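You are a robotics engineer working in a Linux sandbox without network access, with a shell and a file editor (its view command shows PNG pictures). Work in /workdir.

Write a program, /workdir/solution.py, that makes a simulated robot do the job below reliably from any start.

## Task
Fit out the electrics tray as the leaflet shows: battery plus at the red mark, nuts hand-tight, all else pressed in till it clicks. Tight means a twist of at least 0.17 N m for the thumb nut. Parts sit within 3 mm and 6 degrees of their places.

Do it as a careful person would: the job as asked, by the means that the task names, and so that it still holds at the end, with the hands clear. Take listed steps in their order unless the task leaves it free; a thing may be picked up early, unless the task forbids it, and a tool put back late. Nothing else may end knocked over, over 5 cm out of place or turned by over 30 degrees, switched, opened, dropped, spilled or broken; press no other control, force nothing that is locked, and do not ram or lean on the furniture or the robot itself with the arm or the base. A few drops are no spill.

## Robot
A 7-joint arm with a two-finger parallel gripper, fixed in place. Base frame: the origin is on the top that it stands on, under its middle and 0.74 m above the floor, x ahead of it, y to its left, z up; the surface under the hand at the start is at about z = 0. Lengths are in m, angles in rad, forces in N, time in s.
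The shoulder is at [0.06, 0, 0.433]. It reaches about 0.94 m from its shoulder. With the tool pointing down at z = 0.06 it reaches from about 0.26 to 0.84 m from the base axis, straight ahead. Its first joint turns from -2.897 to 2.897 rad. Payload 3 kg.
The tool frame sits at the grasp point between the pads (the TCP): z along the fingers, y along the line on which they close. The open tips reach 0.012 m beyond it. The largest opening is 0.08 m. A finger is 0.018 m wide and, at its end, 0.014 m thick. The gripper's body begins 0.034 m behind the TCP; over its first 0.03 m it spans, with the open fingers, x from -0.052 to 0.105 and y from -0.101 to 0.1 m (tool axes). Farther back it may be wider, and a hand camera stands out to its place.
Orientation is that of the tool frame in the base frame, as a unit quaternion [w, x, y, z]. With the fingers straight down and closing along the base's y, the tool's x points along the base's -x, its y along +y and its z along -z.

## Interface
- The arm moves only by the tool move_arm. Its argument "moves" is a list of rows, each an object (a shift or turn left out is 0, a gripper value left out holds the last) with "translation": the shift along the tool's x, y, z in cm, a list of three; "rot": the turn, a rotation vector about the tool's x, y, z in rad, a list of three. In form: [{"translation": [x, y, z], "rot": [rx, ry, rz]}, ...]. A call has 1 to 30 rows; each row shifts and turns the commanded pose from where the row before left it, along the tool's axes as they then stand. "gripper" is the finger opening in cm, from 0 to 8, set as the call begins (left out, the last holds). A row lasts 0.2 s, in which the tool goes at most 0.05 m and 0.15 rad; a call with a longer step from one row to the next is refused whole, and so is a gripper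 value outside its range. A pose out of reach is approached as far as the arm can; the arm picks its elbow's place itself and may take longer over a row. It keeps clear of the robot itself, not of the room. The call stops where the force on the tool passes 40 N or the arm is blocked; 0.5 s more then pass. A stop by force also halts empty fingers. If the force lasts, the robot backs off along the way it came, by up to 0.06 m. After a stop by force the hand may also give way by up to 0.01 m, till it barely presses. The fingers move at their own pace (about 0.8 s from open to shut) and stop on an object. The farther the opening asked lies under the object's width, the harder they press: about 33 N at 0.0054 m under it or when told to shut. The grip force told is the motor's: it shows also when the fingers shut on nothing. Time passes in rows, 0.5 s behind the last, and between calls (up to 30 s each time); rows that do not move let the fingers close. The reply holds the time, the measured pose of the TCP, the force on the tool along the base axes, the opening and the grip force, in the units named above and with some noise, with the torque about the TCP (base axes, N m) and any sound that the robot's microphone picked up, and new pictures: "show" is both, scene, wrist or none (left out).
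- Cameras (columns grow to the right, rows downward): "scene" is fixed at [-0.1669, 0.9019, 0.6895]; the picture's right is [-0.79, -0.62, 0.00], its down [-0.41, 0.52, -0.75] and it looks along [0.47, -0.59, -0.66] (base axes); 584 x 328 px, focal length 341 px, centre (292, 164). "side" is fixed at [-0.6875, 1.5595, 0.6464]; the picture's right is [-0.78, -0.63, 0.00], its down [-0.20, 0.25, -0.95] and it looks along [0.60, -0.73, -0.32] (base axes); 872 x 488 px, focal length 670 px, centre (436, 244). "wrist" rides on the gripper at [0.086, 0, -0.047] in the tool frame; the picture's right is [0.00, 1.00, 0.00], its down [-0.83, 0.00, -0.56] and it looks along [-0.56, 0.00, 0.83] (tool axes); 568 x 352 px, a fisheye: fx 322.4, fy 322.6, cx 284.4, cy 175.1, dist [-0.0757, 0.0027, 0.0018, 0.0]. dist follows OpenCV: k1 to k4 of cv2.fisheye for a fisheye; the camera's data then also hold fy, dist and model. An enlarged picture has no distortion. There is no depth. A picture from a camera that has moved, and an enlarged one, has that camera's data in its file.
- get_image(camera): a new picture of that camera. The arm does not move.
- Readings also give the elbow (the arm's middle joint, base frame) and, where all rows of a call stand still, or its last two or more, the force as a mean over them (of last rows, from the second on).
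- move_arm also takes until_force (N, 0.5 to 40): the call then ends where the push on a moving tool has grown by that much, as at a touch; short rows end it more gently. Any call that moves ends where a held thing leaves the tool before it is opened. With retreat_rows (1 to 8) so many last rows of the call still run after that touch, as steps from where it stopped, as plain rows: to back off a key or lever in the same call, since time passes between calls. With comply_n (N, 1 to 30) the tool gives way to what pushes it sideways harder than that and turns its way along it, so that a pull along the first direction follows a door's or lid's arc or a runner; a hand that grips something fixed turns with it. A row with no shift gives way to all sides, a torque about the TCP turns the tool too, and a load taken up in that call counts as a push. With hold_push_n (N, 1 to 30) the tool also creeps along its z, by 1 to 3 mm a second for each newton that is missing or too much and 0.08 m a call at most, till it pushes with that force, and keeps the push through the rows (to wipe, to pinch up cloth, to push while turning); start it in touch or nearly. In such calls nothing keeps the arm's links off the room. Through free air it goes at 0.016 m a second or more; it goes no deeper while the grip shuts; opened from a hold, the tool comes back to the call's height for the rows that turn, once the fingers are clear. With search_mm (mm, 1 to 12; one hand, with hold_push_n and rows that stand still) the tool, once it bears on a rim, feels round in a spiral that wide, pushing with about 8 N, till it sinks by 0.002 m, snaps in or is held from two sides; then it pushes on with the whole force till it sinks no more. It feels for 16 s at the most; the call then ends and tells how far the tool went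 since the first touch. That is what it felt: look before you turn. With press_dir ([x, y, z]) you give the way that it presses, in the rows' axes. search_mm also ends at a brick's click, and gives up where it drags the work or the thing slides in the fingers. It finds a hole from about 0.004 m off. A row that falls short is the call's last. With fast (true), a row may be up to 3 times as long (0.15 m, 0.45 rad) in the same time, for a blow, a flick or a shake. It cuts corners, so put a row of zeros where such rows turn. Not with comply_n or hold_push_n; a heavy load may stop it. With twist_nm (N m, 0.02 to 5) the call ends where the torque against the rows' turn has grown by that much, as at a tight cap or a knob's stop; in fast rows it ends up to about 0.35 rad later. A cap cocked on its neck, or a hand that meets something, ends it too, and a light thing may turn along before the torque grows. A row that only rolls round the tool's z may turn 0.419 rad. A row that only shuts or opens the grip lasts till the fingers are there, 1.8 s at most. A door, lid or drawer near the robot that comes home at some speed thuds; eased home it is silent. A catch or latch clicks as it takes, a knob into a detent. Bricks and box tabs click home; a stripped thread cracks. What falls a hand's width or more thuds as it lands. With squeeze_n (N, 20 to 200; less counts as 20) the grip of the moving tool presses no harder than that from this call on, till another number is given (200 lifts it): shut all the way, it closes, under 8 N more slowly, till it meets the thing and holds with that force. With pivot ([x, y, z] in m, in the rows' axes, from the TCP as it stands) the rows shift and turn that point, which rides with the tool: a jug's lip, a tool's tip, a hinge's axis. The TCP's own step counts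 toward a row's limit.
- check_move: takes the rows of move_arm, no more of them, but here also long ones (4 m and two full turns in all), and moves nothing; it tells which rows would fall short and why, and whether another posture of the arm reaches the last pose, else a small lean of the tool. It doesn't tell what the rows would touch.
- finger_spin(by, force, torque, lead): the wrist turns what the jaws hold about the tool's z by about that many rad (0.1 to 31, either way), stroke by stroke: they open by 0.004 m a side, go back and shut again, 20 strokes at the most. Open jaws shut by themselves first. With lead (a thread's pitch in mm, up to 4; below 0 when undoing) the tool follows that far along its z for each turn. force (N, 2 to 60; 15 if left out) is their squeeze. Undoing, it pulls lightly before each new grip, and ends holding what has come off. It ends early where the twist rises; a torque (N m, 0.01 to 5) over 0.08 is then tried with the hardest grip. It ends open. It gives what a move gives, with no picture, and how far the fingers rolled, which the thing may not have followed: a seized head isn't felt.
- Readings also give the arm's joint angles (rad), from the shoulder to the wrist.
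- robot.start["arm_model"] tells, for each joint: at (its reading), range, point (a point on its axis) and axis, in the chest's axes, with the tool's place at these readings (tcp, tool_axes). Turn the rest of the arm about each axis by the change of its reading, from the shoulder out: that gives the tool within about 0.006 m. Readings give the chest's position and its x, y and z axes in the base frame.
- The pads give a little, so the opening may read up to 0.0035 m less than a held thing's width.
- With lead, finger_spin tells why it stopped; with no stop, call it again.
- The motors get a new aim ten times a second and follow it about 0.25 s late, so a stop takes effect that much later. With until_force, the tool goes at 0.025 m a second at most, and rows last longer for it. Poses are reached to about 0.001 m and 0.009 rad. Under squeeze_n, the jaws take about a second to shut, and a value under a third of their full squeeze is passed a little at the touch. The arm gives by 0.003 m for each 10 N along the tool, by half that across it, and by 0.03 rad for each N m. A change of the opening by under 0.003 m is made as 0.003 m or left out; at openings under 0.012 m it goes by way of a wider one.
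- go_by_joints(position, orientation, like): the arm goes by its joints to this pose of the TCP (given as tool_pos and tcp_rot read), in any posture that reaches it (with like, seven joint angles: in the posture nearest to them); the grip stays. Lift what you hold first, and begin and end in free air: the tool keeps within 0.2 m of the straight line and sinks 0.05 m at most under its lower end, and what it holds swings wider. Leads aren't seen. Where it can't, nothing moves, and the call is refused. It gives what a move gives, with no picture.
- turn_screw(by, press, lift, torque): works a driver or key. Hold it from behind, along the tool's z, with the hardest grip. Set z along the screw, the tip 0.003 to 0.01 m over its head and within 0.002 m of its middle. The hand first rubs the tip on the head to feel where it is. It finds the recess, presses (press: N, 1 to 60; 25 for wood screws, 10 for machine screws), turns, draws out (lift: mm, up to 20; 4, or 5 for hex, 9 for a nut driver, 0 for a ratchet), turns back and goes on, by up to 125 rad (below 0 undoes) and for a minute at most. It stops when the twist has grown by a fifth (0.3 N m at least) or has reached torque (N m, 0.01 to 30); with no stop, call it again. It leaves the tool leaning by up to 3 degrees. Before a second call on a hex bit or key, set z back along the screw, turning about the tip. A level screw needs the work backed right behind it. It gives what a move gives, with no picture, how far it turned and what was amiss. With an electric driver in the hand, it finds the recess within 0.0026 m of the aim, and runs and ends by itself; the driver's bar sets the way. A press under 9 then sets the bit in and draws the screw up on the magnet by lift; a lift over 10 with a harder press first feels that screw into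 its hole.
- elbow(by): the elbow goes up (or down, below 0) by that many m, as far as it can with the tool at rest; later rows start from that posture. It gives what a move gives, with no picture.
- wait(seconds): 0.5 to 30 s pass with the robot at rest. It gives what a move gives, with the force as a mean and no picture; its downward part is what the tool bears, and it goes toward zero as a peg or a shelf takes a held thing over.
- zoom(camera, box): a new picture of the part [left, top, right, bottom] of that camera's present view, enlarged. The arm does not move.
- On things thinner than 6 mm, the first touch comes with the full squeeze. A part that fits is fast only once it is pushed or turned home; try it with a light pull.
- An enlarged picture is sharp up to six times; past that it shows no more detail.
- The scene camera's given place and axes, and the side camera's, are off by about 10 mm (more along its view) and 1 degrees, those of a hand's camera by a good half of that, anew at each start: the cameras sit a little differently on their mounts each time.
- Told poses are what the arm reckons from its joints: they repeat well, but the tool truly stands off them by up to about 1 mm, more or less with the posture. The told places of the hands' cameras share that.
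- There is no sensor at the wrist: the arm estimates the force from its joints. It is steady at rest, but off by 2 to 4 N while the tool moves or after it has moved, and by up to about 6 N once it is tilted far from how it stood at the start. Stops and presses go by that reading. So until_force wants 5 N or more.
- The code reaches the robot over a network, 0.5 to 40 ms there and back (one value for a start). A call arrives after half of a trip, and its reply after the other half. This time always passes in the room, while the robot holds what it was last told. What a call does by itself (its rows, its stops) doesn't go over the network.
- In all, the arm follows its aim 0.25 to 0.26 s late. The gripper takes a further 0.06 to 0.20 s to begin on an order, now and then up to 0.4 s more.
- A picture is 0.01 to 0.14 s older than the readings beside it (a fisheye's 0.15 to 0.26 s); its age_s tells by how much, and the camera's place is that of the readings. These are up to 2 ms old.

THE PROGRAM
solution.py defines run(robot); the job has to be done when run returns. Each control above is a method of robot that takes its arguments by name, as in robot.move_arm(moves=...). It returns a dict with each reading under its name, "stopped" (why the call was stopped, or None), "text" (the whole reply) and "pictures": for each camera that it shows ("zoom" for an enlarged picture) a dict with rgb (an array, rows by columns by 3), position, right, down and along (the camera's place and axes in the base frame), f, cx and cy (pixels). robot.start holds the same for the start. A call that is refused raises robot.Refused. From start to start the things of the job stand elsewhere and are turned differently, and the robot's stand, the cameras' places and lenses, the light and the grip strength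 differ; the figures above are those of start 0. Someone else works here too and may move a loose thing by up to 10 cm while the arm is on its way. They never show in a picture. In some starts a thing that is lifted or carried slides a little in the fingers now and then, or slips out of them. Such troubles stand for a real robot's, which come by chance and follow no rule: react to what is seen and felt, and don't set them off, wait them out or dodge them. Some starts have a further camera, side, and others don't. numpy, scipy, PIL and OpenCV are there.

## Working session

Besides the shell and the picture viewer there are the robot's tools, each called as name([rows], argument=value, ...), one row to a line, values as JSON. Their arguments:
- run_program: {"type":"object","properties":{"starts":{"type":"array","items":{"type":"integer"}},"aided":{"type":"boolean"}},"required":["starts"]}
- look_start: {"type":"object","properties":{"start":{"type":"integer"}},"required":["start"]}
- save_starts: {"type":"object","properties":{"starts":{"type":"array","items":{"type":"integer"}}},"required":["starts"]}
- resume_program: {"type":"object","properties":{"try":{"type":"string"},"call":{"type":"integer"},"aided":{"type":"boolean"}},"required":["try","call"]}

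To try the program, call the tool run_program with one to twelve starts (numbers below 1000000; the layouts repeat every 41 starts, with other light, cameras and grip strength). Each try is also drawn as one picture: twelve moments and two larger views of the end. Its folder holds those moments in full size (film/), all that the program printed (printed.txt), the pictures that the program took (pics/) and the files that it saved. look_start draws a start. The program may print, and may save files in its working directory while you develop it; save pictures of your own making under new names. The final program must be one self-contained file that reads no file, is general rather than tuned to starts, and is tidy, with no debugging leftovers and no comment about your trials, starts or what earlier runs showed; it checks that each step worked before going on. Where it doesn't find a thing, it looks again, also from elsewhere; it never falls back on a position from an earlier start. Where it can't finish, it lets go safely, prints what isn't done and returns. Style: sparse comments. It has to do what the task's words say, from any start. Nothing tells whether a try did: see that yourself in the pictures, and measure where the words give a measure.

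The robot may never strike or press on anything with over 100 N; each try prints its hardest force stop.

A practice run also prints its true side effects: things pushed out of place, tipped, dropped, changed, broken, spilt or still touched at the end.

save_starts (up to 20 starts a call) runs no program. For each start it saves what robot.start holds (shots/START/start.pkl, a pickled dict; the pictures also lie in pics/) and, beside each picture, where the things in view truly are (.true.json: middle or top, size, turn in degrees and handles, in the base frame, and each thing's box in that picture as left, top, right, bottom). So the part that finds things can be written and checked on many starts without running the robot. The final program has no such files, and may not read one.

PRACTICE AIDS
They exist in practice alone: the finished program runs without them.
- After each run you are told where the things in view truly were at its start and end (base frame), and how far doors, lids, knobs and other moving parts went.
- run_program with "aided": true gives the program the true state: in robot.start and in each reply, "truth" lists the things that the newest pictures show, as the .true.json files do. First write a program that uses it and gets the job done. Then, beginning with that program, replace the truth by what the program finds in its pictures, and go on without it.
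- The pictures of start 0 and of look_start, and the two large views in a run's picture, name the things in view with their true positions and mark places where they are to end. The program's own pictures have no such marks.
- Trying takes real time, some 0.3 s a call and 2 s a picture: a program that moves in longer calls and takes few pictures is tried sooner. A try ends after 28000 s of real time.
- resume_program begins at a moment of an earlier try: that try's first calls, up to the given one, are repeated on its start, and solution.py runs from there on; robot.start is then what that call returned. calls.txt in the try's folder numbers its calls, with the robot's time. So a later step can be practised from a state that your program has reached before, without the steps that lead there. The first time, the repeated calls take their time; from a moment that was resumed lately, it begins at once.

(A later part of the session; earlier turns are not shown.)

```bash
cd /workdir; cat src/47_search.py; cat dev/st.py; cat dev/spy.py
```

```text
# ---------------------------------------------------------------- finding parts in pictures

TABLE = (-530, 530, -260, 232)
PRINTED = sum([Boxes.block(w + 3, d + 3, (24, 26), x, y) for x, y, w, d in LABELS], Boxes())


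class Find:
    """A pose of a part, and how well the pictures bear it out."""

    def __init__(self, kind, T, patches, resting):
        self.kind, self.T, self.resting = kind, T, resting
        good, due = support(kind.shape, patches, T)
        self.share = good / max(due, 0.25 * kind.radius * len(patches), 3 * kind.radius)
        self.hidden = due < 4 * kind.radius
        sunk = -min(clearance(kind.boxes, T, NESTS)[0, 0], clearance(kind.boxes, T, GROUND).min())
        afloat = clearance(kind.boxes, T, GROUND + patches[0].blockers).min()
        self.score = ((good - 0.45 * due + 0.03 * due * resting * (1 + 0.7 * T[2, 2])) / kind.radius
                      - max(sunk - 1.5, 0) - np.clip(0.3 * (afloat - 1.5), 0, 1.2))


def ground_level(points, things=Boxes()):
    """The height of the floor, or of a broad and level thing on it, under each point."""
    broad = (things.T[:, 2, 2] > 0.99) & (things.h.min(1) > 11) & (things.h[:, 0] > 50) & (things.T[:, 2, 3] < 80)
    floors = GROUND + Boxes(things.T[broad], things.h[broad])
    inside = (abs(floors.local(points)) <= floors.h)[..., :2].all(-1)
    return (inside * (floors.T[:, 2, 3] + floors.h[:, 2])).max(-1)


def level_with(kind, T):
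    """T turned onto the nearest face that the part can rest on, and the angle that this takes."""
    ups = kind.rests[:, 2]
    if kind.round:
        ups = np.array([UP, -UP, unit(T[2, :3] * (1, 1, 0))])
    else:
        ups = np.r_[ups, -ups]
    up = T[:3, :3] @ ups[(ups @ T[2, :3]).argmax()]
    angle = angle_between(up, UP)
    return moved(T, np.r_[0, 0, 0, unit(np.cross(up, UP)) * angle], kind.centre), angle


def refine(kind, patches, T, resting, reach=None, rise=0.5):
    reach = reach or 1.2 * kind.slack
    turn = reach / kind.radius
    spread = [reach, reach, rise, 1e-5, 1e-5, turn] if resting else [reach] * 3 + [2 * turn] * 3
    for reaches in ((reach, 0.7 * reach), (max(0.45 * reach, 1), 0.9, 0.7)):
        T = fit(kind.shape, patches, T, spread, reaches, kind.centre)
    return Find(kind, T, patches, resting)


def settle(kind, patches, T, reach=None):
    """The best pose near T: free, or at rest on a face."""
    free = refine(kind, patches, T, False, reach)
    flat, angle = level_with(kind, free.T)
    if angle > 0.2:
        return free
    low, level = kind.lowest(flat), ground_level(kind.middle(flat), patches[0].blockers)
    flat = shifted(flat, UP * (level - low) * (abs(level - low) < 2.5))
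    return max(free, refine(kind, patches, flat, True, 1.5), key=lambda find: find.score)


def patches_round(kind, views, centre, radius, blockers):
    probes = centre + grid((-1, 1), (-1, 1), [0]) * min(radius, 15)
    blockers = blockers.near(centre, radius + 90)
    views = [view for view in views if view.holds(view.project(probes)).sum() > 2]
    return [Patch(view, centre, radius + 6, kind.colour, 0.3 + kind.radius / 250, blockers, kind.accent) for view in views]


def colour_votes(kind, views, points, ignored):
    """How much of the part's colour the views show round each point."""
    total, count = np.zeros(points.shape[:-1]), np.zeros(points.shape[:-1])
    for view in views:
        k = min(1, norm(view.middle - view.eye) / view.f)
        uv = view.project(points)
        if not view.holds(uv).any():
            continue
        small = cv2.resize(view.rgb, None, fx=k, fy=k, interpolation=cv2.INTER_AREA) * view.gains
        valid = cv2.resize(view.valid, small.shape[1::-1], interpolation=cv2.INTER_NEAREST)
        for corners in carry(inv(view.T), (ignored + view.blockers).corners()).reshape(-1, 8, 3):
            if corners[:, 2].min() > 5:
                cv2.fillConvexPoly(valid, cv2.convexHull((view.pixel(corners) * k).astype(np.int32)), 0)
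        maps = np.dstack([belief(tone(small, kind.colour.replace('black', 'grey'))) * valid, valid]).astype(np.float32)
        maps = cv2.GaussianBlur(maps, (0, 0), 0.45 * np.sort(kind.boxes.h[0])[1])
        votes = np.array([sample(maps, layer) for layer in (uv + 0.5) * k - 0.5]) * view.holds(uv)[..., None]
        total += votes[..., 0]
        count += votes[..., 1]
    return total / (count + 0.25)


def best_few(kind, patches, rotations, middles, count):
    """The best-supported combinations of a rotation and a place for the part's middle."""
    centre = middles.mean(0)
    poses = kind.placed(rotations[0], centre + rotations[1][:, None] * UP)
    scores = sum(patch.sweep(kind.rough, poses, middles - centre, kind.slack) for patch in patches)
    where, tops = scores.argmax(1), scores.max(1)
    poses = shifted(poses, middles[where] - centre)
    probes = carry(poses, [kind.centre - UP * kind.radius, kind.centre + UP * kind.radius])
    across = poses[:, :3, 0] * (kind.fold > 0)
    chosen = []
    while len(chosen) < count and tops.max() > 0:
        i = tops.argmax()
        chosen.append(poses[i])
        aligned = across @ across[i] if kind.fold == 1 else abs(across @ across[i])
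        tops[(norm(probes - probes[i]).max(1) < 0.55 * kind.radius) & (aligned >= 0.85 * aligned[i])] = 0
    return chosen


def best_of(kind, finds, known):
    finds = [find for find in finds if find and clearance(kind.boxes, find.T, known).min() > -3]
    return max(finds, key=lambda find: find.score, default=None)


def search_among(kind, views, places, middles, known, sure=0.75):
    """The best pose of a part that rests on one of the places or leans with its middle at one of the middles."""
    centre = places.mean(0) + UP * kind.heights.mean()
    patches = patches_round(kind, views, centre, norm(places - places.mean(0)).max() + kind.radius, FITTINGS + known)
    if not patches:
        return None
    finds = [refine(kind, patches, T, True) for lift in ((0, 6.5) if kind is BAR else (0,))
             for T in best_few(kind, patches, (kind.resting, kind.heights), places + UP * lift, 4)]
    best = best_of(kind, finds, known)
    best = best and best_of(kind, [best, settle(kind, patches, best.T)], known)
    if not best or best.share < sure:
        rotations = kind.leaning()
        leaning = best_few(kind, patches, (rotations, np.zeros(len(rotations))), middles, 5)
        best = best_of(kind, [best] + [settle(kind, patches, T) for T in leaning], known)
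    return best


def floor_of(region, step, things=Boxes()):
    X, Y = np.meshgrid(np.arange(*region[:2], step), np.arange(*region[2:], step))
    return np.dstack([X, Y, ground_level(np.dstack([X, Y, 0 * X]), things)])


def search_near(kind, views, centre, reach, known, sure=0.75):
    offsets = steps(reach, kind.slack)
    places = centre + grid(offsets, offsets, [0])
    places[:, 2] = ground_level(places, known)
    return search_among(kind, views, places, centre + grid(*[steps(1, 1) * 1.5 * kind.slack] * 3), known, sure)


def search_by_colour(kind, views, region, known):
    floor = floor_of(region, kind.slack, known)
    levels = np.arange(kind.heights.min(), kind.heights.max() + 8, 1.5 * kind.slack)
    ignored = known + (Boxes(GROUND.T[2], GROUND.h[2] + (0, 0, 14)) if kind.colour not in HUES else PRINTED)
    votes = colour_votes(kind, views, floor + UP * levels[:, None, None, None], ignored)
    peaks = votes.max(0)
    count, labels = cv2.connectedComponents((peaks > 0.3).astype(np.uint8))
    best = None
    for mask in sorted((labels == i for i in range(1, count)), key=lambda mask: -np.sort(peaks[mask])[-12:].sum())[:6]:
        mask = mask & (peaks > 0.6 * peaks[mask].max())
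        places = floor[cv2.dilate(mask.astype(np.uint8), np.ones((3, 3), np.uint8)) > 0]
        k, n = np.unravel_index(np.argsort(-votes[:, mask].ravel())[:60], (len(levels), mask.sum()))
        best = best_of(kind, [best, search_among(kind, views, places, floor[mask][n] + UP * levels[k, None], known)], known)
        if best and best.share > 0.8:
            break
    return best


def search_by_outline(kind, views, region, known):
    """Tries resting poses all over the region, whatever the colours."""
    floor = floor_of(region, 1.3 * kind.slack, known)
    tops = []
    for strip in np.array_split(floor, floor.shape[0] // 28 + 1):
        for tile in np.array_split(strip, floor.shape[1] // 28 + 1, 1):
            places = tile.reshape(-1, 3)
            places = places[known.distance(places + UP * kind.heights.min()).min(1) > kind.core.min()]
            centre = tile.mean((0, 1))
            patches = patches_round(kind, views, centre, np.ptp(tile[..., :2], axis=(0, 1)).max() * 0.7 + kind.radius, Boxes())
            if len(places) and patches:
                poses = kind.placed(kind.resting, centre + kind.heights[:, None] * UP)
                scores = sum(patch.sweep(kind.rough, poses, places - centre, kind.slack) for patch in patches)
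                i, j = np.unravel_index(scores.argmax(), scores.shape)
                tops.append((scores[i, j] / np.sqrt(len(patches)), kind.middle(poses[i]) + places[j] - centre))
    tops.sort(key=lambda top: -top[0])
    return best_of(kind, [search_near(kind, views, middle, 2 * kind.slack, known) for _, middle in tops[:4]], known)


def search(kind, views, region, known):
    """The best pose of a part of this kind in the region, or None."""
    best = search_by_colour(kind, views, region, known)
    if not best or best.share < 0.62:
        best = best_of(kind, [best, search_by_outline(kind, views, region, known)], known)
    return best
# st.py: offline Fitter in the state of a run
from sv import *
def state(run,call,D=None):
    D=D or spy(run); st=[s for s in D['states'] if s['n']<=call][-1]; start=int(run.split('start')[1])
    M=Mock(0); M.start={**M.start,**st['start']}; M.J=Joints(M.start)
    F=Fitter(M)
    for k in('mount','correction','gains','nominal'): setattr(F,k,st[k])
    F.arm.base=F.nominal; F.furnish(Boxes(*st["leaflet"]) if "leaflet" in st else LEAFLET.at(pose((0,229,3)))); F.arm.base=st['base']
    ms=[m for v,m in D['views'] if m['n']<=call]; m=ms[-1]
    world=m['world'] if m['n']>st['n'] else st['world']
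    for p,(name,T,seated,sure) in zip(F.parts,world): p.T=T; p.sure=sure; p.last=None if T is None else p.kind.middle(T)
    for s,i in zip(sum(F.steps,[]),st['seats']):
        if i is not None: s.part=F.parts[i]; s.part.seat=s
    if st['held']: F.held=F.parts[st['held'][0]]; F.held.G=st['held'][1]; F.held.T=None; F.load=F.held.kind.boxes.at(inv(F.held.G))
    M.q=np.array(st['q'] if 'q' in st and st['n']>=m['n'] else m['q']); F.arm.read(M.reply()); F.arm.aim=F.arm.told
    F.D=D
    return F

import pickle, time, traceback, sys as _sys
_run = run
def run(robot):
    LOG=open('log.txt','w'); S={'t':0,'n':0,'truth':[],'depth':0,'F':None,'views':[],'t0':time.time(),'cpu':time.process_time()}
    np.set_printoptions(precision=1,suppress=True,linewidth=200)
    def log(*a):
        LOG.write('%4d %4.0f %s%s\n'%(S['n'],S['t'],' '*S['depth'],' '.join(str(x) for x in a))); LOG.flush()
    known=('t:','tool_pos','tcp_rot','ft_force','wrist_torque','grip_width','finger_force','joint angles','elbow','chest position','chest axes','joints allow','mean force','stops so far')
    class R:
        Refused=robot.Refused; start=robot.start
        def __getattr__(s,k):
            f=getattr(robot,k)
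            def g(**kw):
                try: r=f(**kw)
                except robot.Refused as e: log('!refused',k,str(e)[:150],*([np.round(S['F'].arm.q,2).tolist(),np.round(kw['like'],2).tolist()] if 'like' in kw else [])); raise
                S['n']+=1
                S['t']=r.get('t',S['t'])
                if r.get('truth'): S['truth']=r['truth']
                if k in('move_arm','go_by_joints','finger_spin'):
                    ex=[l[:130] for l in r['text'].split('\n') if l and not l.startswith(known)]
                    F=S['F']
                    if ex and F: log('.',k[:4],(F.arm.base@np.r_[np.array(r['tool_pos'])*1000,1])[:3],'F',np.array(r['ft_force']),'w%.1f'%(r['grip_width']*1000),[e.replace('the force on the tool changed by as much as was asked','UF').split('; the')[0] for e in ex])
                return r
            return g
    SHORT={'scooter battery':'battery','hold-down bar':'bar','five amp fuse':'5 A fuse','ten amp fuse':'10 A fuse','fifteen amp fuse':'15 A fuse','twenty amp fuse':'20 A fuse','thirty amp fuse':'30 A fuse','thumb nut':'thumb nut','terminal cap':'cap','square relay':'relay','ignition unit':'ignition unit','finned regulator':'regulator','round flasher':'flasher','fuse cover':'fuse cover'}
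    def mid(kind,T): return carry(T,[(kind.corners.min(0)+kind.corners.max(0))/2])[0]
    def tru(kind,T):
        F=S['F']; ts=[t for t in S['truth'] if SHORT.get(t['name'])==kind.name.replace('red ','').replace('black ','')]
        if not ts or T is None: return ''
        B=getattr(F,'true_base',None)
        if B is None:
            b=inv(F.nominal); a=np.round(np.arctan2(b[1,0],b[0,0])/(PI/4))*PI/4
            c=min([(285,280),(235,380),(470,68),(285,380),(285,180),(400,-4),(380,-235),(380,-285),(435,103)],key=lambda c:norm(b[:2,3]-c))
            B=F.true_base=inv(pose((*c,0),rot(2,a)))
        m=mid(kind,T); cs=[carry(B,[np.array(t['centre'])*1000])[0] for t in ts]; i=int(np.argmin(norm(np.array(cs)-m)))
        return 'ERR%s tilt %d/%d'%(m-cs[i],np.degrees(angle_between(T[:3,2],UP)),ts[i]['tilt'])
    def show(x):
        if isinstance(x,Part): return '<%s %s>'%(x.kind.name,None if x.T is None else mid(x.kind,x.T))
        if isinstance(x,Seat): return '[%s %d]'%(x.kind.name,x.T[0,3])
        if isinstance(x,Find): return 'Find(%s z%s %.2f %s) %s'%(mid(x.kind,x.T),x.T[:3,2].round(2).tolist(),x.share,'R' if x.resting else 'free',tru(x.kind,x.T))
        if isinstance(x,Plan):
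            if x.cost==np.inf and not hasattr(x,'end'): return 'Plan(none)'
            d=x.__dict__; return 'Plan(%.1f %s)'%(x.cost,' '.join([d['part'].kind.name if 'part' in d else '','P='+show(d['P']) if 'P' in d else '','push%s'%d['push'] if d.get('push') is not None else 'drag->'+show(d['path'][-1]) if d.get('path') is not None else ('%s%d^%.0f'%(type(d['goal']).__name__,d['goal'].T[0,3],d['end'][2,3]-d['goal'].T[2,3]) if d.get('goal') else 'floor'),'w%.0f'%d['width'] if 'width' in d else '','' if d.get('flush',True) else 'SKEW']))
        if isinstance(x,np.ndarray) and x.shape==(4,4): return '%s/y%d,t%d'%(x[:3,3],np.degrees(np.arctan2(x[1,1],x[0,1]))-90,np.degrees(np.arccos(np.clip(-x[2,2],-1,1)))*np.sign(x[2,0]+1e-9))
        if isinstance(x,(float,np.floating)): return '%.2f'%x
        if isinstance(x,(tuple,)): return '('+','.join(show(y) for y in x)+')'
        if isinstance(x,(list,View,Boxes)): return '_'
        return str(x)
    def wrap(cls,name,before=True):
        f=getattr(cls,name)
        def g(self,*a,**k):
            args=' '.join(show(x) for x in a); t0=time.process_time()
            if before: log(name,args)
            S['depth']+=1
            try: r=f(self,*a,**k)
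            except Exception as e: S['depth']-=1; log('!'+name,type(e).__name__,e); raise
            S['depth']-=1; dt=time.process_time()-t0
            if not before or r is not None: log(('=' if before else name+' '+args+' ='),show(r),'(%.0fs cpu)'%dt if dt>3 and not before else '')
            return r
        setattr(cls,name,g)
    for n in 'pick insert park set_down press screw push slide inspect hunt finish recover release review pry'.split(): wrap(Fitter,n)
    for n in 'next_step descend drive locate ending free_spot helper_for make_way clearing'.split(): wrap(Fitter,n,False)
    wrap(Fitter,'play',False)
    def world(F): return [(p.kind.name,p.T,bool(p.seat),p.sure) for p in F.parts]
    _look=Fitter.look; _hand=Fitter.in_hand; _sighted=Fitter.sighted; _seek=Fitter.seek; _zoom=Fitter.zoom
    def zoom(self,boxes):
        v=_zoom(self,boxes); v.id=len(S['views']); S['views'].append([v,None]); S['views'][-1][1]=dict(n=S['n'],world=world(self),tool=self.arm.T,truth=S['truth'],q=self.arm.q)
        if v.id>14:
            old=S['views'][v.id-14]; old[0]=pack(old[0])
        return v
    def pack(v):
        if isinstance(v,dict): return v
        d=dict(v.__dict__); d['rgb']=cv2.imencode('.jpg',v.rgb,[1,95,cv2.IMWRITE_JPEG_SAMPLING_FACTOR,cv2.IMWRITE_JPEG_SAMPLING_FACTOR_444])[1]; d['valid']=cv2.imencode('.png',v.valid)[1]; d['blockers']=(v.blockers.T,v.blockers.h); return d
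    def look(self,*a,**k):
        v=_look(self,*a,**k); d=self.arm.base@inv(self.nominal); m=v.middle
        S['views'][v.id][1].update(tool=self.arm.T,held=self.held and (self.held.kind.name,self.held.G))
        log('view',v.id,v.rgb.shape[:2],'drift',carry(d,[m])[0]-m,'tool',show(self.arm.T)); return v
    _print=print; seen=set()
    def print2(*a):
        t=' '.join(map(str,a))
        if t not in seen and (len(seen)<6 or 'Setback' not in t): _print(t)
        seen.add(t)
    globals()['print']=print2
    def in_hand(self,view,part,loose=False):
        G=part.G; G2,share=_hand(self,view,part,loose); k=part.kind; D=inv(G2)@G
        S['views'][view.id][1]['G2']=G2
        log('in_hand %.2f'%share,'shift',k.middle(inv(G2))-k.middle(inv(G)),'turn',np.degrees(spin_of(D[:3,:3])),'w%.1f'%self.arm.width,tru(k,self.arm.T@inv(G2))); return G2,share
    def sighted(self,part,views=None,lifts=(0,)):
        T=part.T; S['last']=None; r=_sighted(self,part,views,lifts); f=S['last']
        if f: S['views'][-1][1]['find']=(part.kind.name,f.T)
        log('sighted',part.kind.name if views else '',r,show(f),'HIDDEN' if f and f.hidden else '','moved %.1f'%difference(part.kind,f.T,T) if f else ''); return r
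    _refine=refine; _search=search
    def refine2(*a,**k):
        S['last']=_refine(*a,**k); return S['last']
    def search2(*a,**k):
        S['note']=_search(*a,**k); return S['note']
    globals().update(refine=refine2,search=search2)
    def seek(self,part,views,region):
        t0=time.process_time(); S['note']=None; _seek(self,part,views,region); log('seek',part.kind.name,show(S['note']).split('ERR')[0],'%.0fs'%(time.process_time()-t0))
    Fitter.look=look; Fitter.in_hand=in_hand; Fitter.sighted=sighted; Fitter.seek=seek; Fitter.zoom=zoom
    _init=Fitter.__init__
    def init(self,r): _init(self,r); S['F']=self
    Fitter.__init__=init
    _adv=Fitter.advance
    def advance(self,seat):
        if seat is not S.get('seat'): log('######',show(seat)); S['seat']=seat
        st={k:v for k,v in self.__dict__.items() if k in('mount','correction','gains','nominal','lens')}
        st.update(leaflet=(self.leaflet.T,self.leaflet.h),world=world(self),n=S['n'],base=self.arm.base,start={k:robot.start[k] for k in('arm_model','chest position') if k in robot.start},held=self.held and (self.parts.index(self.held),self.held.G),seats=[self.parts.index(s.part) if s.part else None for s in sum(self.steps,[])],q=self.arm.q,moves=[p.moves for p in self.parts])
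        S.setdefault('states',[]).append(st)
        if time.time()-S['t0']>globals().get('LIMIT',4000): raise KeyboardInterrupt
        return _adv(self,seat)
    Fitter.advance=advance
    if 'STATE' in globals():
        st=STATE; S['n']=st['call']
        R.start={**st['start'],**robot.start,'pictures':{'wrist':st['lens']}}
        def prepare(F):
            for k in('mount','correction','gains','nominal'): setattr(F,k,st[k])
            F.arm.base=F.nominal; F.furnish(Boxes(*st["leaflet"]) if "leaflet" in st else LEAFLET.at(pose((0,229,3)))); F.arm.base=st['base']
            for p,(name,T,seated,sure) in zip(F.parts,st['world']): p.T=T; p.sure=sure; p.last=None if T is None else p.kind.middle(T)
            for s,i in zip(sum(F.steps,[]),st['seats']):
                if i is not None: s.part=F.parts[i]; s.part.seat=s
            if st['held']: F.held=F.parts[st['held'][0]]; F.held.G=st['held'][1]; F.held.T=None; F.load=F.held.kind.boxes.at(inv(F.held.G))
            if 'EXPERIMENT' in globals():
                EXPERIMENT(F,log,S); raise KeyboardInterrupt
        Fitter.prepare=prepare
    if 'HOOK' in globals(): HOOK(S,log)
    try: _run(R())
    except KeyboardInterrupt: pass
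    except BaseException: log(traceback.format_exc()); print(traceback.format_exc()[-600:])
    finally:
        print('robot %.0f s, real %.0f s, cpu %.0f s, calls %d'%(S['t'],time.time()-S['t0'],time.process_time()-S['cpu'],S['n']))
        pickle.dump(dict(views=[(pack(v),m) for v,m in S['views']],states=S.get('states',[])),open('spy.pkl','wb'))
```

```bash
cd /workdir; cat src/30_seeing.py
```

```text
# ---------------------------------------------------------------- seeing

class Shape:
    """Sample points on the edges and faces of boxes and turned solids.

    Toned samples have the thing's own colour, the others its accent. A face counts as an edge of area / girth.
    Marks, such as lettering, tell poses apart but are too fine to fit a pose to."""
    CREASE, SMOOTH, FLAT, MARK, FACE = range(5)

    def __init__(self, step, girth=0):
        self.step, self.girth = step, girth
        self.solids = Boxes()
        self.p, self.t, self.n1, self.n2, self.out = (np.zeros((0, 3)) for _ in range(5))
        self.kind, self.toned, self.weight, self.fillet = (np.zeros(0) for _ in range(4))

    def add(self, p, **columns):
        self.p = np.r_[self.p, p]
        for name, value in columns.items():
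            old = getattr(self, name)
            setattr(self, name, np.r_[old, np.broadcast_to(value, (len(p),) + old.shape[1:])])

    def edge(self, a, b, n1, n2, out, kind, toned, weight=1.0, fillet=0.0):
        length = norm(b - a)
        n = max(1, int(round(length / self.step)))
        self.add(a + np.outer((np.arange(n) + 0.5) / n, b - a), t=unit(b - a), n1=n1, n2=n2, out=out,
                 kind=kind, toned=toned, weight=weight * length / n, fillet=fillet)

    def face(self, points, normals, area, toned):
        if self.girth:
            self.add(points, t=UP, n1=normals, n2=normals, out=normals, kind=self.FACE, toned=toned,
                     weight=area / self.girth / len(points), fillet=0)

    def spaced(self, length):
        n = max(1, int(length / self.step / 1.3))
        return ((np.arange(n) + 0.5) / n - 0.5) * length

    def box(self, w, d, z, x=0, y=0, toned=True, weight=1.0, fillet=0.0, faces=True):
        box = Boxes.block(w, d, z, x, y)
        c, h = box.T[0, :3, 3], box.h[0] - fillet
        for k, s1, s2 in itertools.product(range(3), (-1, 1), (-1, 1)):
            n1, n2 = s1 * EYE[(k + 1) % 3], s2 * EYE[(k + 2) % 3]
            if h[k] > 0.8:
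                middle, half = c + (n1 + n2) * h, EYE[k] * h
                self.edge(middle - half, middle + half, n1, n2, unit(n1 + n2), self.CREASE, toned, weight, fillet)
        for k, side in itertools.product(range(3), (-1, 1)):
            a, b = 2 * box.h[0, [(k + 1) % 3, (k + 2) % 3]]
            if faces and min(a, b) > 3:
                points = np.roll(grid([side * box.h[0, k]], self.spaced(a), self.spaced(b)), k, 1)
                self.face(c + points, side * EYE[k], a * b * weight, toned)
        self.solids += Boxes(box.T, box.h - 1.1 * fillet)
        return self

    def patch(self, w, h, centre, across=EYE[0], normal=UP, toned=True):
        u, v, c = np.array(across, float), np.cross(normal, across), np.array(centre, float)
        for out, far, side in ((u, w, v * h), (-u, w, v * h), (v, h, u * w), (-v, h, u * w)):
            self.edge(c + (out * far - side) / 2, c + (out * far + side) / 2, normal, normal, out, self.FLAT, toned)
        return self

    def strokes(self, a, b, along, normal, count, weight):
        self.add(np.linspace(a, b, count), t=along, n1=normal, n2=normal, out=np.cross(along, normal),
                 kind=self.MARK, toned=False, weight=2 * weight / count, fillet=0)
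        return self

    def circle(self, r, z, x, y, n1, n2, kind, toned, weight=1.0):
        a = around(max(12, int(2 * PI * r / self.step)))
        radial = np.c_[np.cos(a), np.sin(a), 0 * a]
        n1, n2 = (radial * n[0] + UP * n[1] for n in (n1, n2))
        self.add(radial * r + (x, y, z), t=np.cross(UP, radial), n1=n1, n2=n2,
                 out=radial if kind == self.FLAT else unit(n1 + n2), kind=kind, toned=toned,
                 weight=weight * 2 * PI * r / len(a), fillet=0)

    def ring(self, d, z, x=0, y=0, facing=1, toned=False, weight=1.0):
        self.circle(d / 2, z, x, y, (0, facing), (0, facing), self.FLAT, toned, weight)
        return self

    def turned(self, profile, x=0, y=0, toned=True):
        """A solid of revolution; the profile lists (diameter, z) from the foot up."""
        rz = np.array(profile, float) / (2, 1)
        normals = [(0, -1)] + [unit(np.array([v[1], -v[0]])) for v in np.diff(rz, axis=0)] + [(0, 1)]
        for i, (r, z) in enumerate(rz):
            self.circle(r, z, x, y, normals[i], normals[i + 1], self.CREASE, toned)
        for (r, z0), (r1, z1) in zip(rz, rz[1:]):
            if r == r1:
                self.solids += Boxes.drum(1.84 * r, (z0, z1), x, y)
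                for a in around(32):
                    n, n1, n2 = rot(2, a + np.array([0, -PI / 32, PI / 32]))[:, :, 0]
                    self.edge(n * r + (x, y, z0), n * r + (x, y, z1), n1, n2, n, self.SMOOTH, toned)
                radial = rot(2, around(10))[:, :, 0]
                for z in self.spaced(z1 - z0) + (z0 + z1) / 2:
                    self.face(radial * r + (x, y, z), radial, 2 * PI * r * (z1 - z0) / len(self.spaced(z1 - z0)), toned)
        for (r, z), facing in ((rz[0], -UP), (rz[-1], UP)):
            self.face(rot(2, around(6))[:, :, 0] * 0.7 * r + (x, y, z), facing, PI * r * r, toned)
        return self

    def seen_from(self, eye):
        """Which samples show from the eye (or from each of several), and which lie on the outline."""
        sight = eye[..., None, :] - self.p
        a, b = (sight * self.n1).sum(-1) > 0, (sight * self.n2).sum(-1) > 0
        shown = np.where(self.kind == self.SMOOTH, a != b, a | b)
        index = np.nonzero(shown)
        eyes = np.broadcast_to(eye[..., None, :], sight.shape)[index]
        shown[index] = ~self.solids.hide(self.p[index[-1]], eyes)
        return shown, (a != b) | (self.kind == self.FLAT)


def sample(image, uv):
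    uv = uv.astype(np.float32)
    flat = uv.reshape(len(uv), -1, 2)
    return cv2.remap(image, flat, None, cv2.INTER_LINEAR, borderMode=cv2.BORDER_REPLICATE).reshape(
        uv.shape[:-1] + image.shape[2:])


class View:
    """Enlarged wrist pictures from one place, joined into one pinhole picture."""

    def __init__(self, pictures, told, opening):
        first = pictures[0]
        self.told, self.opening = told, opening
        axes = Rotation.from_matrix(np.transpose([first['right'], first['down'], first['along']])).as_matrix()
        self.mount = pose(np.array(first['position']) * 1000, axes)
        self.f = min(p['f'] for p in pictures)
        frames = np.array([(np.array([[0, 0], p['rgb'].shape[1::-1]]) - (p['cx'], p['cy'])) / p['f']
                           for p in pictures]) * self.f
        corner = frames[:, 0].min(0)
        size = tuple(int(v) for v in np.round(frames[:, 1].max(0) - corner))
        self.c = -corner - 0.5
        total, weight = np.zeros(size[::-1] + (3,), np.float32), np.zeros(size[::-1], np.float32)
        for p, frame in zip(pictures, frames):
            k = self.f / p['f']
            M = np.c_[np.eye(2) * k, frame[0] - corner + 0.5 * k - 0.5]
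            ramps = [np.minimum(np.arange(n) + 1, n - np.arange(n)) for n in p['rgb'].shape[:2]]
            w = cv2.warpAffine(np.outer(*ramps).astype(np.float32), M, size)
            total += cv2.warpAffine(p['rgb'], M, size, borderMode=cv2.BORDER_REPLICATE) * w[..., None]
            weight += w
        self.valid = (weight > 0).astype(np.uint8)
        self.rgb = (total / np.maximum(weight, 1e-6)[..., None] + 0.5).astype(np.uint8)
        self.T, self.middle = self.mount, None
        self.blockers = Boxes()
        self.gains = np.ones(3, np.float32)

    @property
    def eye(self):
        return self.T[:3, 3]

    def pixel(self, points):
        """Pixels of points that are given in the camera's frame."""
        return points[..., :2] / np.maximum(points[..., 2:], 1) * self.f + self.c

    def project(self, points):
        return self.pixel(carry(inv(self.T), points))

    def holds(self, uv):
        size = np.array(self.valid.shape[::-1])
        i = np.clip(uv, 0, size - 1).astype(int)
        return ((uv > 2) & (uv < size - 3)).all(-1) & (self.valid[i[..., 1], i[..., 0]] > 0)

    def on_level(self, uv, z):
        rays = np.c_[(np.reshape(uv, (-1, 2)) - self.c) / self.f, np.ones(np.size(uv) // 2)] @ self.T[:3, :3].T
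        return self.eye + rays * ((z - self.eye[2]) / rays[:, 2])[:, None]

    def plan(self, xs, ys, z):
        """The picture laid flat on the level z, and where it is valid."""
        X, Y = np.meshgrid(xs, ys)
        uv = self.project(np.stack([X, Y, np.broadcast_to(z, X.shape)], -1))
        return sample(self.rgb, uv), self.holds(uv)


HUES = {'red': [(1, 0.55, -0.24)],
        'orange': [(1.6, -0.15, -0.55), (-1, -0.55, 0.3)],
        'yellow': [(-1.5, -1, -0.3), (1, 0, 0.15), (-3, 0, 0.55)],
        'brass': [(-0.6, -1.3, -0.5), (-2, 0, 0.75), (2, 0, 0)],
        'green': [(-0.8, -0.5, -0.25), (-1, 0, -0.08)],
        'blue': [(-0.6, 0.7, -0.22)]}


def tone(rgb, colour):
    """Above zero where a white-balanced picture has the colour."""
    if colour == 'bright':
        return np.log(rgb.max(-1) + 14)
    level = np.log(rgb + (16 if colour in HUES else 4))
    u, v = level[..., 0] - level[..., 1], level[..., 2] - level[..., 1]
    if colour in HUES:
        return np.clip(np.min([a * u + b * v + c for a, b, c in HUES[colour]], 0), -0.35, 0.6)
    grey = np.maximum(1.6 * (0.14 - np.hypot(u, v)), -0.45)
    return grey if colour == 'grey' else np.maximum(grey, 0.6 * np.minimum(3.5 - level[..., 0], 0.5))


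def belief(tones):
    return np.clip(0.5 + tones * 5, 0, 1)


class Patch:
    """The piece of a view round one thing, at a fixed number of mm to a pixel."""
    BINS, FINE = 8, 2048

    def __init__(self, view, centre, radius, colour, grain=0.3, blockers=Boxes(), accent='grey'):
        self.view = view
        self.blockers = view.blockers + blockers
        middle = carry(inv(view.T), [centre])[0]
        scale = middle[2] / view.f / grain
        scale = scale if scale < 0.9 else 1.0
        half = radius * view.f * norm(middle) / middle[2] ** 2
        size = view.rgb.shape[1::-1]
        lo = np.clip(view.pixel(middle) - half, 0, np.subtract(size, 40)).astype(int)
        hi = np.maximum(np.clip(view.pixel(middle) + half, 0, size).astype(int), lo + 40)
        rgb = view.rgb[lo[1]:hi[1], lo[0]:hi[0]] * view.gains
        rgb = cv2.GaussianBlur(cv2.resize(rgb, None, fx=scale, fy=scale, interpolation=cv2.INTER_AREA), (0, 0), 0.7)
        self.f, self.c = view.f * scale, (view.c + 0.5 - lo) * scale - 0.5
        self.grain = middle[2] / self.f
        tones = tone(rgb, colour)
        self.image = np.dstack([(v * self.FINE).astype(np.int16) for v in (np.log(rgb + 14), tones)])
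        self.beliefs = np.dstack([(belief(v) * 255).astype(np.uint8) for v in (tone(rgb, accent), tones)])
        self.maps = {}

    def pixel(self, points):
        return points[..., :2] / np.maximum(points[..., 2:], 1) * self.f + self.c

    def outline(self, shape, M, index, rim):
        """Camera-frame points, outward picture normals and weights of samples; M takes the shape to the camera."""
        R = np.swapaxes(M[..., :3, :3], -1, -2)
        p, t, out = shape.p[index] @ R + M[..., None, :3, 3], shape.t[index] @ R, shape.out[index] @ R
        across = np.cross(t, unit(p))
        n = unit(across) * np.where((across * out).sum(-1) < 0, -1, 1)[..., None]
        lit = 0.35 + 0.65 * np.maximum(out @ self.view.T[2, :3], 0)
        weight = np.where(shape.kind[index] == shape.FACE, abs((out * unit(p)).sum(-1)) * lit,
                          norm(across) * np.where(rim & (shape.toned[index] > 0), 1, 0.5))
        p = p + np.where(rim[..., None], n, out) * shape.fillet[index][:, None]
        return p, unit(n[..., :2]), weight * shape.weight[index]

    def showing(self, shape, M, faces):
        shown, rim = shape.seen_from(inv(M)[:3, 3])
        index = np.nonzero(shown & ((shape.kind == shape.FACE) == faces))[0]
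        p, n, weight = self.outline(shape, M, index, rim[index])
        uv = self.pixel(p)
        keep = ((uv > 1) & (uv < np.array(self.image.shape[1::-1]) - 2)).all(-1) & self.view.holds(self.view.pixel(p))
        if len(self.blockers.h) and len(p):
            keep &= ~self.blockers.hide(carry(self.view.T, p), self.view.eye, 0.4)
        return index[keep], p[keep], n[keep], weight[keep], rim[index][keep]

    def marks(self, shape, M, reach):
        """For each edge sample that shows, the nearest good edge along its normal."""
        index, p, n, weight, rim = self.showing(shape, M, False)
        if len(index) < 2:
            return None
        span = max(1, int(round(reach / self.grain)))
        s = np.arange(-span - 2, span + 3)
        line = self.pixel(p)[:, None] + n[:, None] * s[:, None]
        along = n[:, None, ::-1] * (1, -1)
        profile = np.mean([sample(self.image, line + along * k) for k in (-1.5, 0, 1.5)], 0) / self.FINE
        slope = (profile[:, 2:] - profile[:, :-2]) / 2
        plain, toned = norm(slope[..., :3]), -slope[..., 3]
        signed = (rim & (shape.toned[index] > 0))[:, None]
        strength = np.where(signed, np.maximum(0.4 * plain + toned, 0), plain)
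        left, mid, right = strength[:, :-2], strength[:, 1:-1], strength[:, 2:]
        quality = mid ** 2 / (mid ** 2 + 0.03 ** 2) * ((mid >= left) & (mid >= right))
        best = (quality * np.sqrt(mid / mid.max(1, keepdims=True).clip(1e-6))
                * np.exp(-0.7 * (s[2:-2] / span) ** 2)).argmax(1)
        a, b, c, quality = (v[np.arange(len(p)), best] for v in (left, mid, right, quality))
        offset = s[2:-2][best] + np.clip(0.5 * (c - a) / np.maximum(2 * b - a - c, 1e-6), -0.5, 0.5)
        return dict(p=carry(inv(M), p), n=n, at=(self.pixel(p) * n).sum(1) + offset, mm=p[:, 2] / self.f,
                    offset=offset, quality=quality, weight=weight, firm=shape.kind[index] != shape.MARK)

    def edges(self, r):
        """Maps of edges by direction, spread over r pixels: plain ones, and ones where the tone falls."""
        gx, gy = (cv2.Sobel(self.image, cv2.CV_32F, *d, scale=0.125 / self.FINE) for d in ((1, 0), (0, 1)))
        disc = cv2.getStructuringElement(cv2.MORPH_ELLIPSE, (2 * r + 1, 2 * r + 1))

        def layer(e, energy, faint):
            m = (e / (energy + 1e-6)) ** 4 * e / (e + faint ** 2)
            m = cv2.GaussianBlur(cv2.dilate(cv2.GaussianBlur(m, (0, 0), 0.8), disc), (0, 0), 0.6 * r)
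            return (m * 250 + 0.5).astype(np.uint8)

        ways = rot(2, around(2 * self.BINS))[:, :2, 0].astype(np.float32)
        xx, xy, yy = ((a[..., :3] * b[..., :3]).sum(2) for a, b in ((gx, gx), (gx, gy), (gy, gy)))
        plain = [layer(c * c * xx + 2 * c * s * xy + s * s * yy, xx + yy, 0.04) for c, s in ways[:self.BINS]]
        gx, gy = gx[..., 3].copy(), gy[..., 3].copy()
        return plain, [layer(np.maximum(-c * gx - s * gy, 0) ** 2, gx ** 2 + gy ** 2, 0.06) for c, s in ways]

    def evidence(self, slack):
        """Maps, in hundredths, for plain edges, for the outline and for colours; slack is the leeway in mm."""
        if slack not in self.maps:
            r = max(1, int(round(slack / self.grain * 0.6)))
            plain, toned = self.edges(r)
            dull, busy = (np.mean(maps, 0, np.float32) for maps in (plain, toned))
            layers = itertools.chain(
                (0.4 * (m - 0.5 * dull) - 15 for m in plain * 2),
                (0.2 * (m - 0.5 * dull) + 0.32 * (t - 0.5 * busy) - 20 for m, t in zip(plain * 2, toned)),
                (m * (80 / 255) - 35 for m in cv2.GaussianBlur(self.beliefs, (0, 0), 0.6 * r).transpose(2, 0, 1)))
            uv = np.indices(dull.shape, np.float32)[::-1].transpose(1, 2, 0)
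            valid = self.view.holds((uv - self.c) * self.view.f / self.f + self.view.c)
            valid[[0, -1]] = valid[:, [0, -1]] = False
            self.maps = {slack: np.array([np.rint(m * valid).astype(np.int8) for m in layers])}
        return self.maps[slack]

    def sweep(self, shape, poses, shifts, slack):
        """The evidence for every pose at every shift."""
        if len(poses) > 120:
            return np.concatenate([self.sweep(shape, half, shifts, slack) for half in np.array_split(poses, 2)])
        maps = self.evidence(slack)
        _, rows, columns = maps.shape
        M = inv(self.view.T) @ poses
        shown, rim = shape.seen_from(inv(M)[:, :3, 3])
        p, n, weight = self.outline(shape, M, slice(None), rim)
        toned = shape.toned > 0
        layer = np.round(np.arctan2(n[..., 1], n[..., 0]) * self.BINS / PI).astype(int) % (2 * self.BINS)
        layer = np.where(shape.kind == shape.FACE, 4 * self.BINS + toned, layer + 2 * self.BINS * (rim & toned))
        owner = np.nonzero(shown)[0]
        x, y, z = np.ascontiguousarray(p[shown].T, np.float32)
        layer, weight = (layer[shown] * rows * columns).astype(np.int32), weight[shown] / 100
        scores = np.zeros((len(poses), len(shifts)), np.float32)
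        for j, (dx, dy, dz) in enumerate((shifts @ self.view.T[:3, :3]).astype(np.float32)):
            k = np.float32(self.f) / np.maximum(z + dz, 1)
            u = np.clip((x + dx) * k + np.float32(self.c[0] + 0.5), 0, columns - 1).astype(np.int32)
            v = np.clip((y + dy) * k + np.float32(self.c[1] + 0.5), 0, rows - 1).astype(np.int32)
            scores[:, j] = np.bincount(owner, maps.take(layer + v * columns + u) * weight, len(poses))
        return scores


def align(shape, patches, place, spread, reaches, x=None):
    """Adjusts the numbers x, each expected within its spread, till the shape's edges meet the pictures'.

    place(x) gives the shape's pose in each patch's camera frame."""
    spread = np.array(spread, float)
    x = np.zeros(len(spread)) if x is None else np.array(x, float)
    for reach in reaches:
        found = [(i, patch, patch.marks(shape, M, reach)) for i, (patch, M) in enumerate(zip(patches, place(x)))]
        found = [item for item in found if item[2]]
        if not found:
            break

        def misses(x):
            M = place(x)
            return np.concatenate([((patch.pixel(carry(M[i], m['p'])) * m['n']).sum(1) - m['at']) * m['mm']
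                                   for i, patch, m in found])

        trust = np.concatenate([m['quality'] * m['weight'] * m['firm'] for _, _, m in found]) / 8
        r = misses(x)
        J = np.transpose([(misses(x + d) - r) * 1e3 for d in np.diag(spread * 1e-3)])
        step = np.zeros(len(x))
        for sigma in np.maximum(reach * np.array([1, 0.5, 0.35, 0.25]), 0.12):
            w = trust / sigma ** 2 / (1 + ((r + J @ step) / sigma) ** 2) ** 1.5
            step = np.linalg.solve(J.T * w @ J + np.eye(len(x)), -(J.T * w @ r) - x / spread)
        x = x + step * spread
    return x


def fit(shape, patches, T, spread, reaches, centre=np.zeros(3)):
    cameras = inv(np.array([patch.view.T for patch in patches]))
    return moved(T, align(shape, patches, lambda x: cameras @ moved(T, x, centre), spread, reaches), centre)


def support(shape, patches, T):
    """How much of the shape the pictures confirm at this pose, and how much of it should show."""
    good = due = 0.0
    for patch in patches:
        M = inv(patch.view.T) @ T
        m = patch.marks(shape, M, 0.9)
        if m:
            good += (m['weight'] * m['quality'] / (1 + (m['offset'] * m['mm'] / 0.6) ** 4)).sum()
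            due += m['weight'].sum()
        index, p, _, weight, _ = patch.showing(shape, M, True)
        if len(index):
            beliefs = sample(patch.beliefs, patch.pixel(p)[:, None])[:, 0] / 255
            good += weight @ np.where(shape.toned[index], beliefs[:, 1], beliefs[:, 0])
            due += weight.sum()
    return good, due


def snugness(shape, patch, T, tolerance):
    """How much of the shape's edges lies within the tolerance of the picture's, and how much should show."""
    m = patch.marks(shape, inv(patch.view.T) @ T, 2 * tolerance)
    if not m:
        return 0.0, 0.0
    return (m['weight'] * m['quality'] / (1 + (m['offset'] * m['mm'] / tolerance) ** 2)).sum(), m['weight'].sum()


def grid(*axes):
    return np.array(list(itertools.product(*axes)), float)


def steps(reach, step):
    return np.arange(-round(reach / step), round(reach / step) + 1) * step
```

```bash
cd /workdir; cat runs/046_start122/printed.txt | cut -c1-200; grep -n 'review _' runs/046_start122/log.txt; n=$(grep 'review _' runs/046_start122/log.txt | sed -n 2p | awk '{print $1}'); awk -v a=$n '$1+0>=a' runs/046_start122/log.txt | head -90 | cut -c1-200
```

```text
SEGMENT 3
Setback: there is no room over the battery
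Setback: there is no clear way to a place
Setback: the arm was stopped on its way
Setback: the battery slipped from the fingers
Setback: the battery was not found
Stopped: a step could not be finished
Not done: battery
robot 1995 s, real 2433 s, cpu 282 s, calls 1215
262: 464  653 review _
612:1090 1797 review _
1090 1797  view 124 (568, 568) drift [-0.   0.3 -0.4] tool [ -6.8  44.3 158.7]/y-105,t-1
1090 1797  sighted  True Find([ -4.2  51.  118.5] z[0.0, -0.0, 1.0] 0.78 R) ERR[ 0.8  2.  -0.5] tilt 0/0  moved 2.5
1090 1797 = True 
1090 1797 finish <black cap [ -4.2  51.  118.5]> [black cap -4]
1090 1797 review _
1096 1802  view 125 (946, 1108) drift [-0.4  0.9 -0.1] tool [-21.2 -14.6 278.4]/y-269,t11
1102 1807  view 126 (1108, 985) drift [-0.1 -0.1 -0.4] tool [133.8  57.8 423.4]/y-168,t-5
1102 1807  sighted fuse cover True Find([-56.8 -46.2  39.7] z[0.0, -0.0, 1.0] 0.67 R)   moved 4.1
1102 1807  sighted relay True Find([-98.4   3.4  47.2] z[-0.0, -0.0, 1.0] 0.58 R) ERR[ 1.6 -0.6  3.2] tilt 0/1  moved 4.3
1102 1807  sighted relay True Find([-34.2   2.9  47.2] z[-0.0, -0.0, 1.0] 0.63 R) ERR[ 0.8 -1.1  3.2] tilt 0/1  moved 3.7
1102 1807  sighted flasher True Find([29.6  3.2 49.2] z[-0.0, 0.0, 1.0] 0.65 R)   moved 3.4
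1102 1807  sighted regulator True Find([ 93.4 -39.3  47.2] z[0.0, 0.0, 1.0] 0.58 R) ERR[-1.6  0.7  3.2] tilt 0/0  moved 3.8
1102 1807  sighted ignition unit True Find([95.7 58.  55.2] z[-0.0, -0.0, 1.0] 0.57 R) ERR[0.7 0.  3.2] tilt 0/0  moved 3.4
1102 1807  sighted battery True Find([-45.2  58.2  75.1] z[-0.0, 0.0, 1.0] 0.70 R) ERR[-0.2  0.2  3.1] tilt 0/0  moved 3.2
1102 1807  sighted bar True Find([-45.1  67.7 119.2] z[0.0, 0.0, 1.0] 0.59 R) ERR[-0.1  0.7  3.2] tilt 0/0  moved 3.2
1102 1807  sighted thumb nut True Find([-113.5   64.8  124.7] z[0.0, 0.0, 1.0] 0.64 R) ERR[ 1.5 -2.2  3.7] tilt 0/0  moved 4.4
1102 1807  sighted thumb nut True Find([ 28.   67.6 124.7] z[0.0, -0.0, 1.0] 0.63 R) ERR[3.  0.6 3.7] tilt 0/0  moved 4.4
1102 1807  sighted red cap True Find([-85.2  48.8 121.7] z[0.0, -0.0, 1.0] 0.50 R) ERR[-0.2 -0.2  2.7] tilt 0/0  moved 3.5
1102 1807  sighted black cap True Find([ -2.2  49.2 121.7] z[-0.0, -0.0, 1.0] 0.57 R) ERR[2.8 0.2 2.7] tilt 0/0  moved 4.2
1102 1807 ###### [fuse cover -58]
1102 1807 finish <fuse cover [-56.8 -46.2  39.7]> [fuse cover -58]
1102 1807  press <fuse cover [-56.8 -46.2  39.7]> [fuse cover -58]
1108 1819   . move [-58.4 -47.4  60.4] F [ 0.   1.1 -2.1] w0.0 ['stopped in row 15: UF']
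1109 1821   . move [-58.6 -47.5  60.4] F [-4.  -3.1 15.2] w0.0 ['stopped in row 10: UF']
1112 1825   view 127 (568, 568) drift [-0.8  0.2  0.6] tool [-59.2 -47.5 125.4]/y-239,t0
1112 1825   sighted  True Find([-57.7 -48.4  36.5] z[-0.0, -0.0, 1.0] 0.88 R)   moved 0.7
1112 1825  = True 
1112 1825 ###### [battery -45]
1112 1825 finish <battery [-45.2  58.2  75.1]> [battery -45]
1112 1825  press <battery [-45.2  58.2  75.1]> [battery -45]
1112 1825  !press Trouble there is no room over the battery
1112 1825 !finish Trouble there is no room over the battery
1112 1825 recover 
1112 1825 finish <battery [-45.2  58.2  75.1]> [battery -45]
1112 1825  press <battery [-45.2  58.2  75.1]> [battery -45]
1112 1825  !press Trouble there is no room over the battery
1112 1825 !finish Trouble there is no room over the battery
1112 1825 recover 
1112 1825 finish <battery [-45.2  58.2  75.1]> [battery -45]
1112 1825  press <battery [-45.2  58.2  75.1]> [battery -45]
1112 1825  !press Trouble there is no room over the battery
1112 1825 !finish Trouble there is no room over the battery
1112 1825 recover 
1112 1825 next_step <battery [-45.2  58.2  75.1]> [battery -45] = Plan(6.4 battery P=[-45.2  58.2 101.1]/y-180,t0 Seat-45^0 w38 ) 
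1112 1825 pick Plan(6.4 battery P=[-45.2  58.2 101.1]/y-180,t0 Seat-45^0 w38 )
1117 1830  view 128 (568, 568) drift [-1.  -0.2 -0.2] tool [-45.2  57.6 181.5]/y-179,t0
1117 1830  sighted battery True Find([-43.6  58.3  75.1] z[-0.0, -0.0, 1.0] 0.68 R) ERR[1.4 0.3 3.1] tilt 0/0  moved 1.7
1123 1838  descend [-43.6  58.3 101.1]/y-179,t0 [0. 0. 1.] 14.00 = -0.23 
1125 1841  . move [-44.2  57.1 100.9] F [-0.4 -2.8 -0.1] w38.1 ['stopped in row 4: UF']
1126 1843  . move [-42.5  58.4 102. ] F [-3.5 -2.2 -4.5] w37.8 ['stopped in row 3: the force on the tool passed its limit at 40 N (the readings are from after the stop)']
1126 1843 = True 
1126 1843 insert [-45.  58.  25.]/y0,t180 [battery -45]
1126 1843 !insert Trouble there is no clear way to a place
1126 1843 recover 
1127 1844 ending <battery None> 38.00 [battery -45] = Plan(4.8   Seat-45^0  ) 
1127 1844 insert [-45.  58.  25.]/y0,t180 [battery -45]
1127 1844 !insert Trouble there is no clear way to a place
1127 1844 recover 
1128 1846  . move [-36.6  55.2 112.3] F [  0.7  -1.2 -37.9] w38.1 ['stopped in row 2: the force on the tool passed its limit at 48 N (the readings are from after the stop)']
1128 1846 ending <battery None> 38.00 [battery -45] = Plan(6.3   floor  ) 
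1128 1846 set_down [0. 0. 0.]/y0,t180 [battery -45]
1128 1846  free_spot <battery None> [0. 0. 0.]/y0,t180 38.00 [-36.6  55.2 112.3] [battery -45] = [-280. -180.    0.]/y22,t180 
1128 1846 !set_down Trouble there is no clear way to a place
1128 1846 recover 
1129 1847  . move [-35.2  54.8 116.3] F [ -1.2   2.  -39. ] w37.8 ['stopped in row 2: the force on the tool passed its limit at 42 N (the readings are from after the stop)']
1129 1847 ending <battery None> 38.00 [battery -45] = Plan(6.3   floor  ) 
1129 1847 set_down [0. 0. 0.]/y0,t180 [battery -45]
1129 1847  free_spot <battery None> [0. 0. 0.]/y0,t180 38.00 [-35.2  54.8 116.3] [battery -45] = [-280. -180.    0.]/y-247,t180 
1130 1849  . go_b [-75.   38.5 112.4] F [  0.7  -3.2 -34.2] w38.1 ['stopped: the force on the tool passed its limit at 42 N (the readings are from after the stop)']
1130 1849 !set_down Trouble the arm was stopped on its way
1130 1849 recover 
1131 1850  . move [-74.6  35.6 118.8] F [  0.4   1.2 -34.6] w37.8 ['stopped in row 3: the force on the tool passed its limit at 43 N (the readings are from after the stop)']
1131 1850 ending <battery None> 38.00 [battery -45] = Plan(6.3   floor  ) 
1131 1850 set_down [0. 0. 0.]/y0,t180 [battery -45]
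1131 1850  free_spot <battery None> [0. 0. 0.]/y0,t180 38.00 [-74.6  35.6 118.8] [battery -45] = [-340. -180.    0.]/y-202,t180 
1131 1850 !set_down Trouble there is no clear way to a place
1131 1850 recover 
1132 1851  . move [-72.9  34.4 124.7] F [  0.9   3.1 -37.9] w38.1 ['stopped in row 3: the force on the tool passed its limit at 43 N (the readings are from after the stop)']
1132 1851 ending <battery None> 38.00 [battery -45] = Plan(6.3   floor  ) 
1132 1851 set_down [0. 0. 0.]/y0,t180 [battery -45]
1132 1851  free_spot <battery None> [0. 0. 0.]/y0,t180 38.00 [-72.9  34.4 124.7] [battery -45] = [-340. -180.    0.]/y67,t180 
1132 1851 !set_down Trouble there is no clear way to a place
1132 1851 recover 
1133 1852  . move [-72.2  34.1 126.8] F [  0.4   0.7 -37.6] w37.8 ['stopped in row 2: the force on the tool passed its limit at 41 N (the readings are from after the stop)']
1133 1852 ending <battery None> 38.00 [battery -45] = Plan(6.3   floor  ) 
1133 1852 set_down [0. 0. 0.]/y0,t180 [battery -45]
1133 1852  free_spot <battery None> [0. 0. 0.]/y0,t180 38.00 [-72.2  34.1 126.8] [battery -45] = [-300. -240.    0.]/y22,t180 
1134 1853  . go_b [-100.8   20.9  128.8] F [ -7.7  18.5 -28.5] w38.1 ['stopped: the force on the tool passed its limit at 51 N (the readings are from after the stop)']
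1134 1853 !set_down Trouble the arm was stopped on its way
1134 1853 recover 
```

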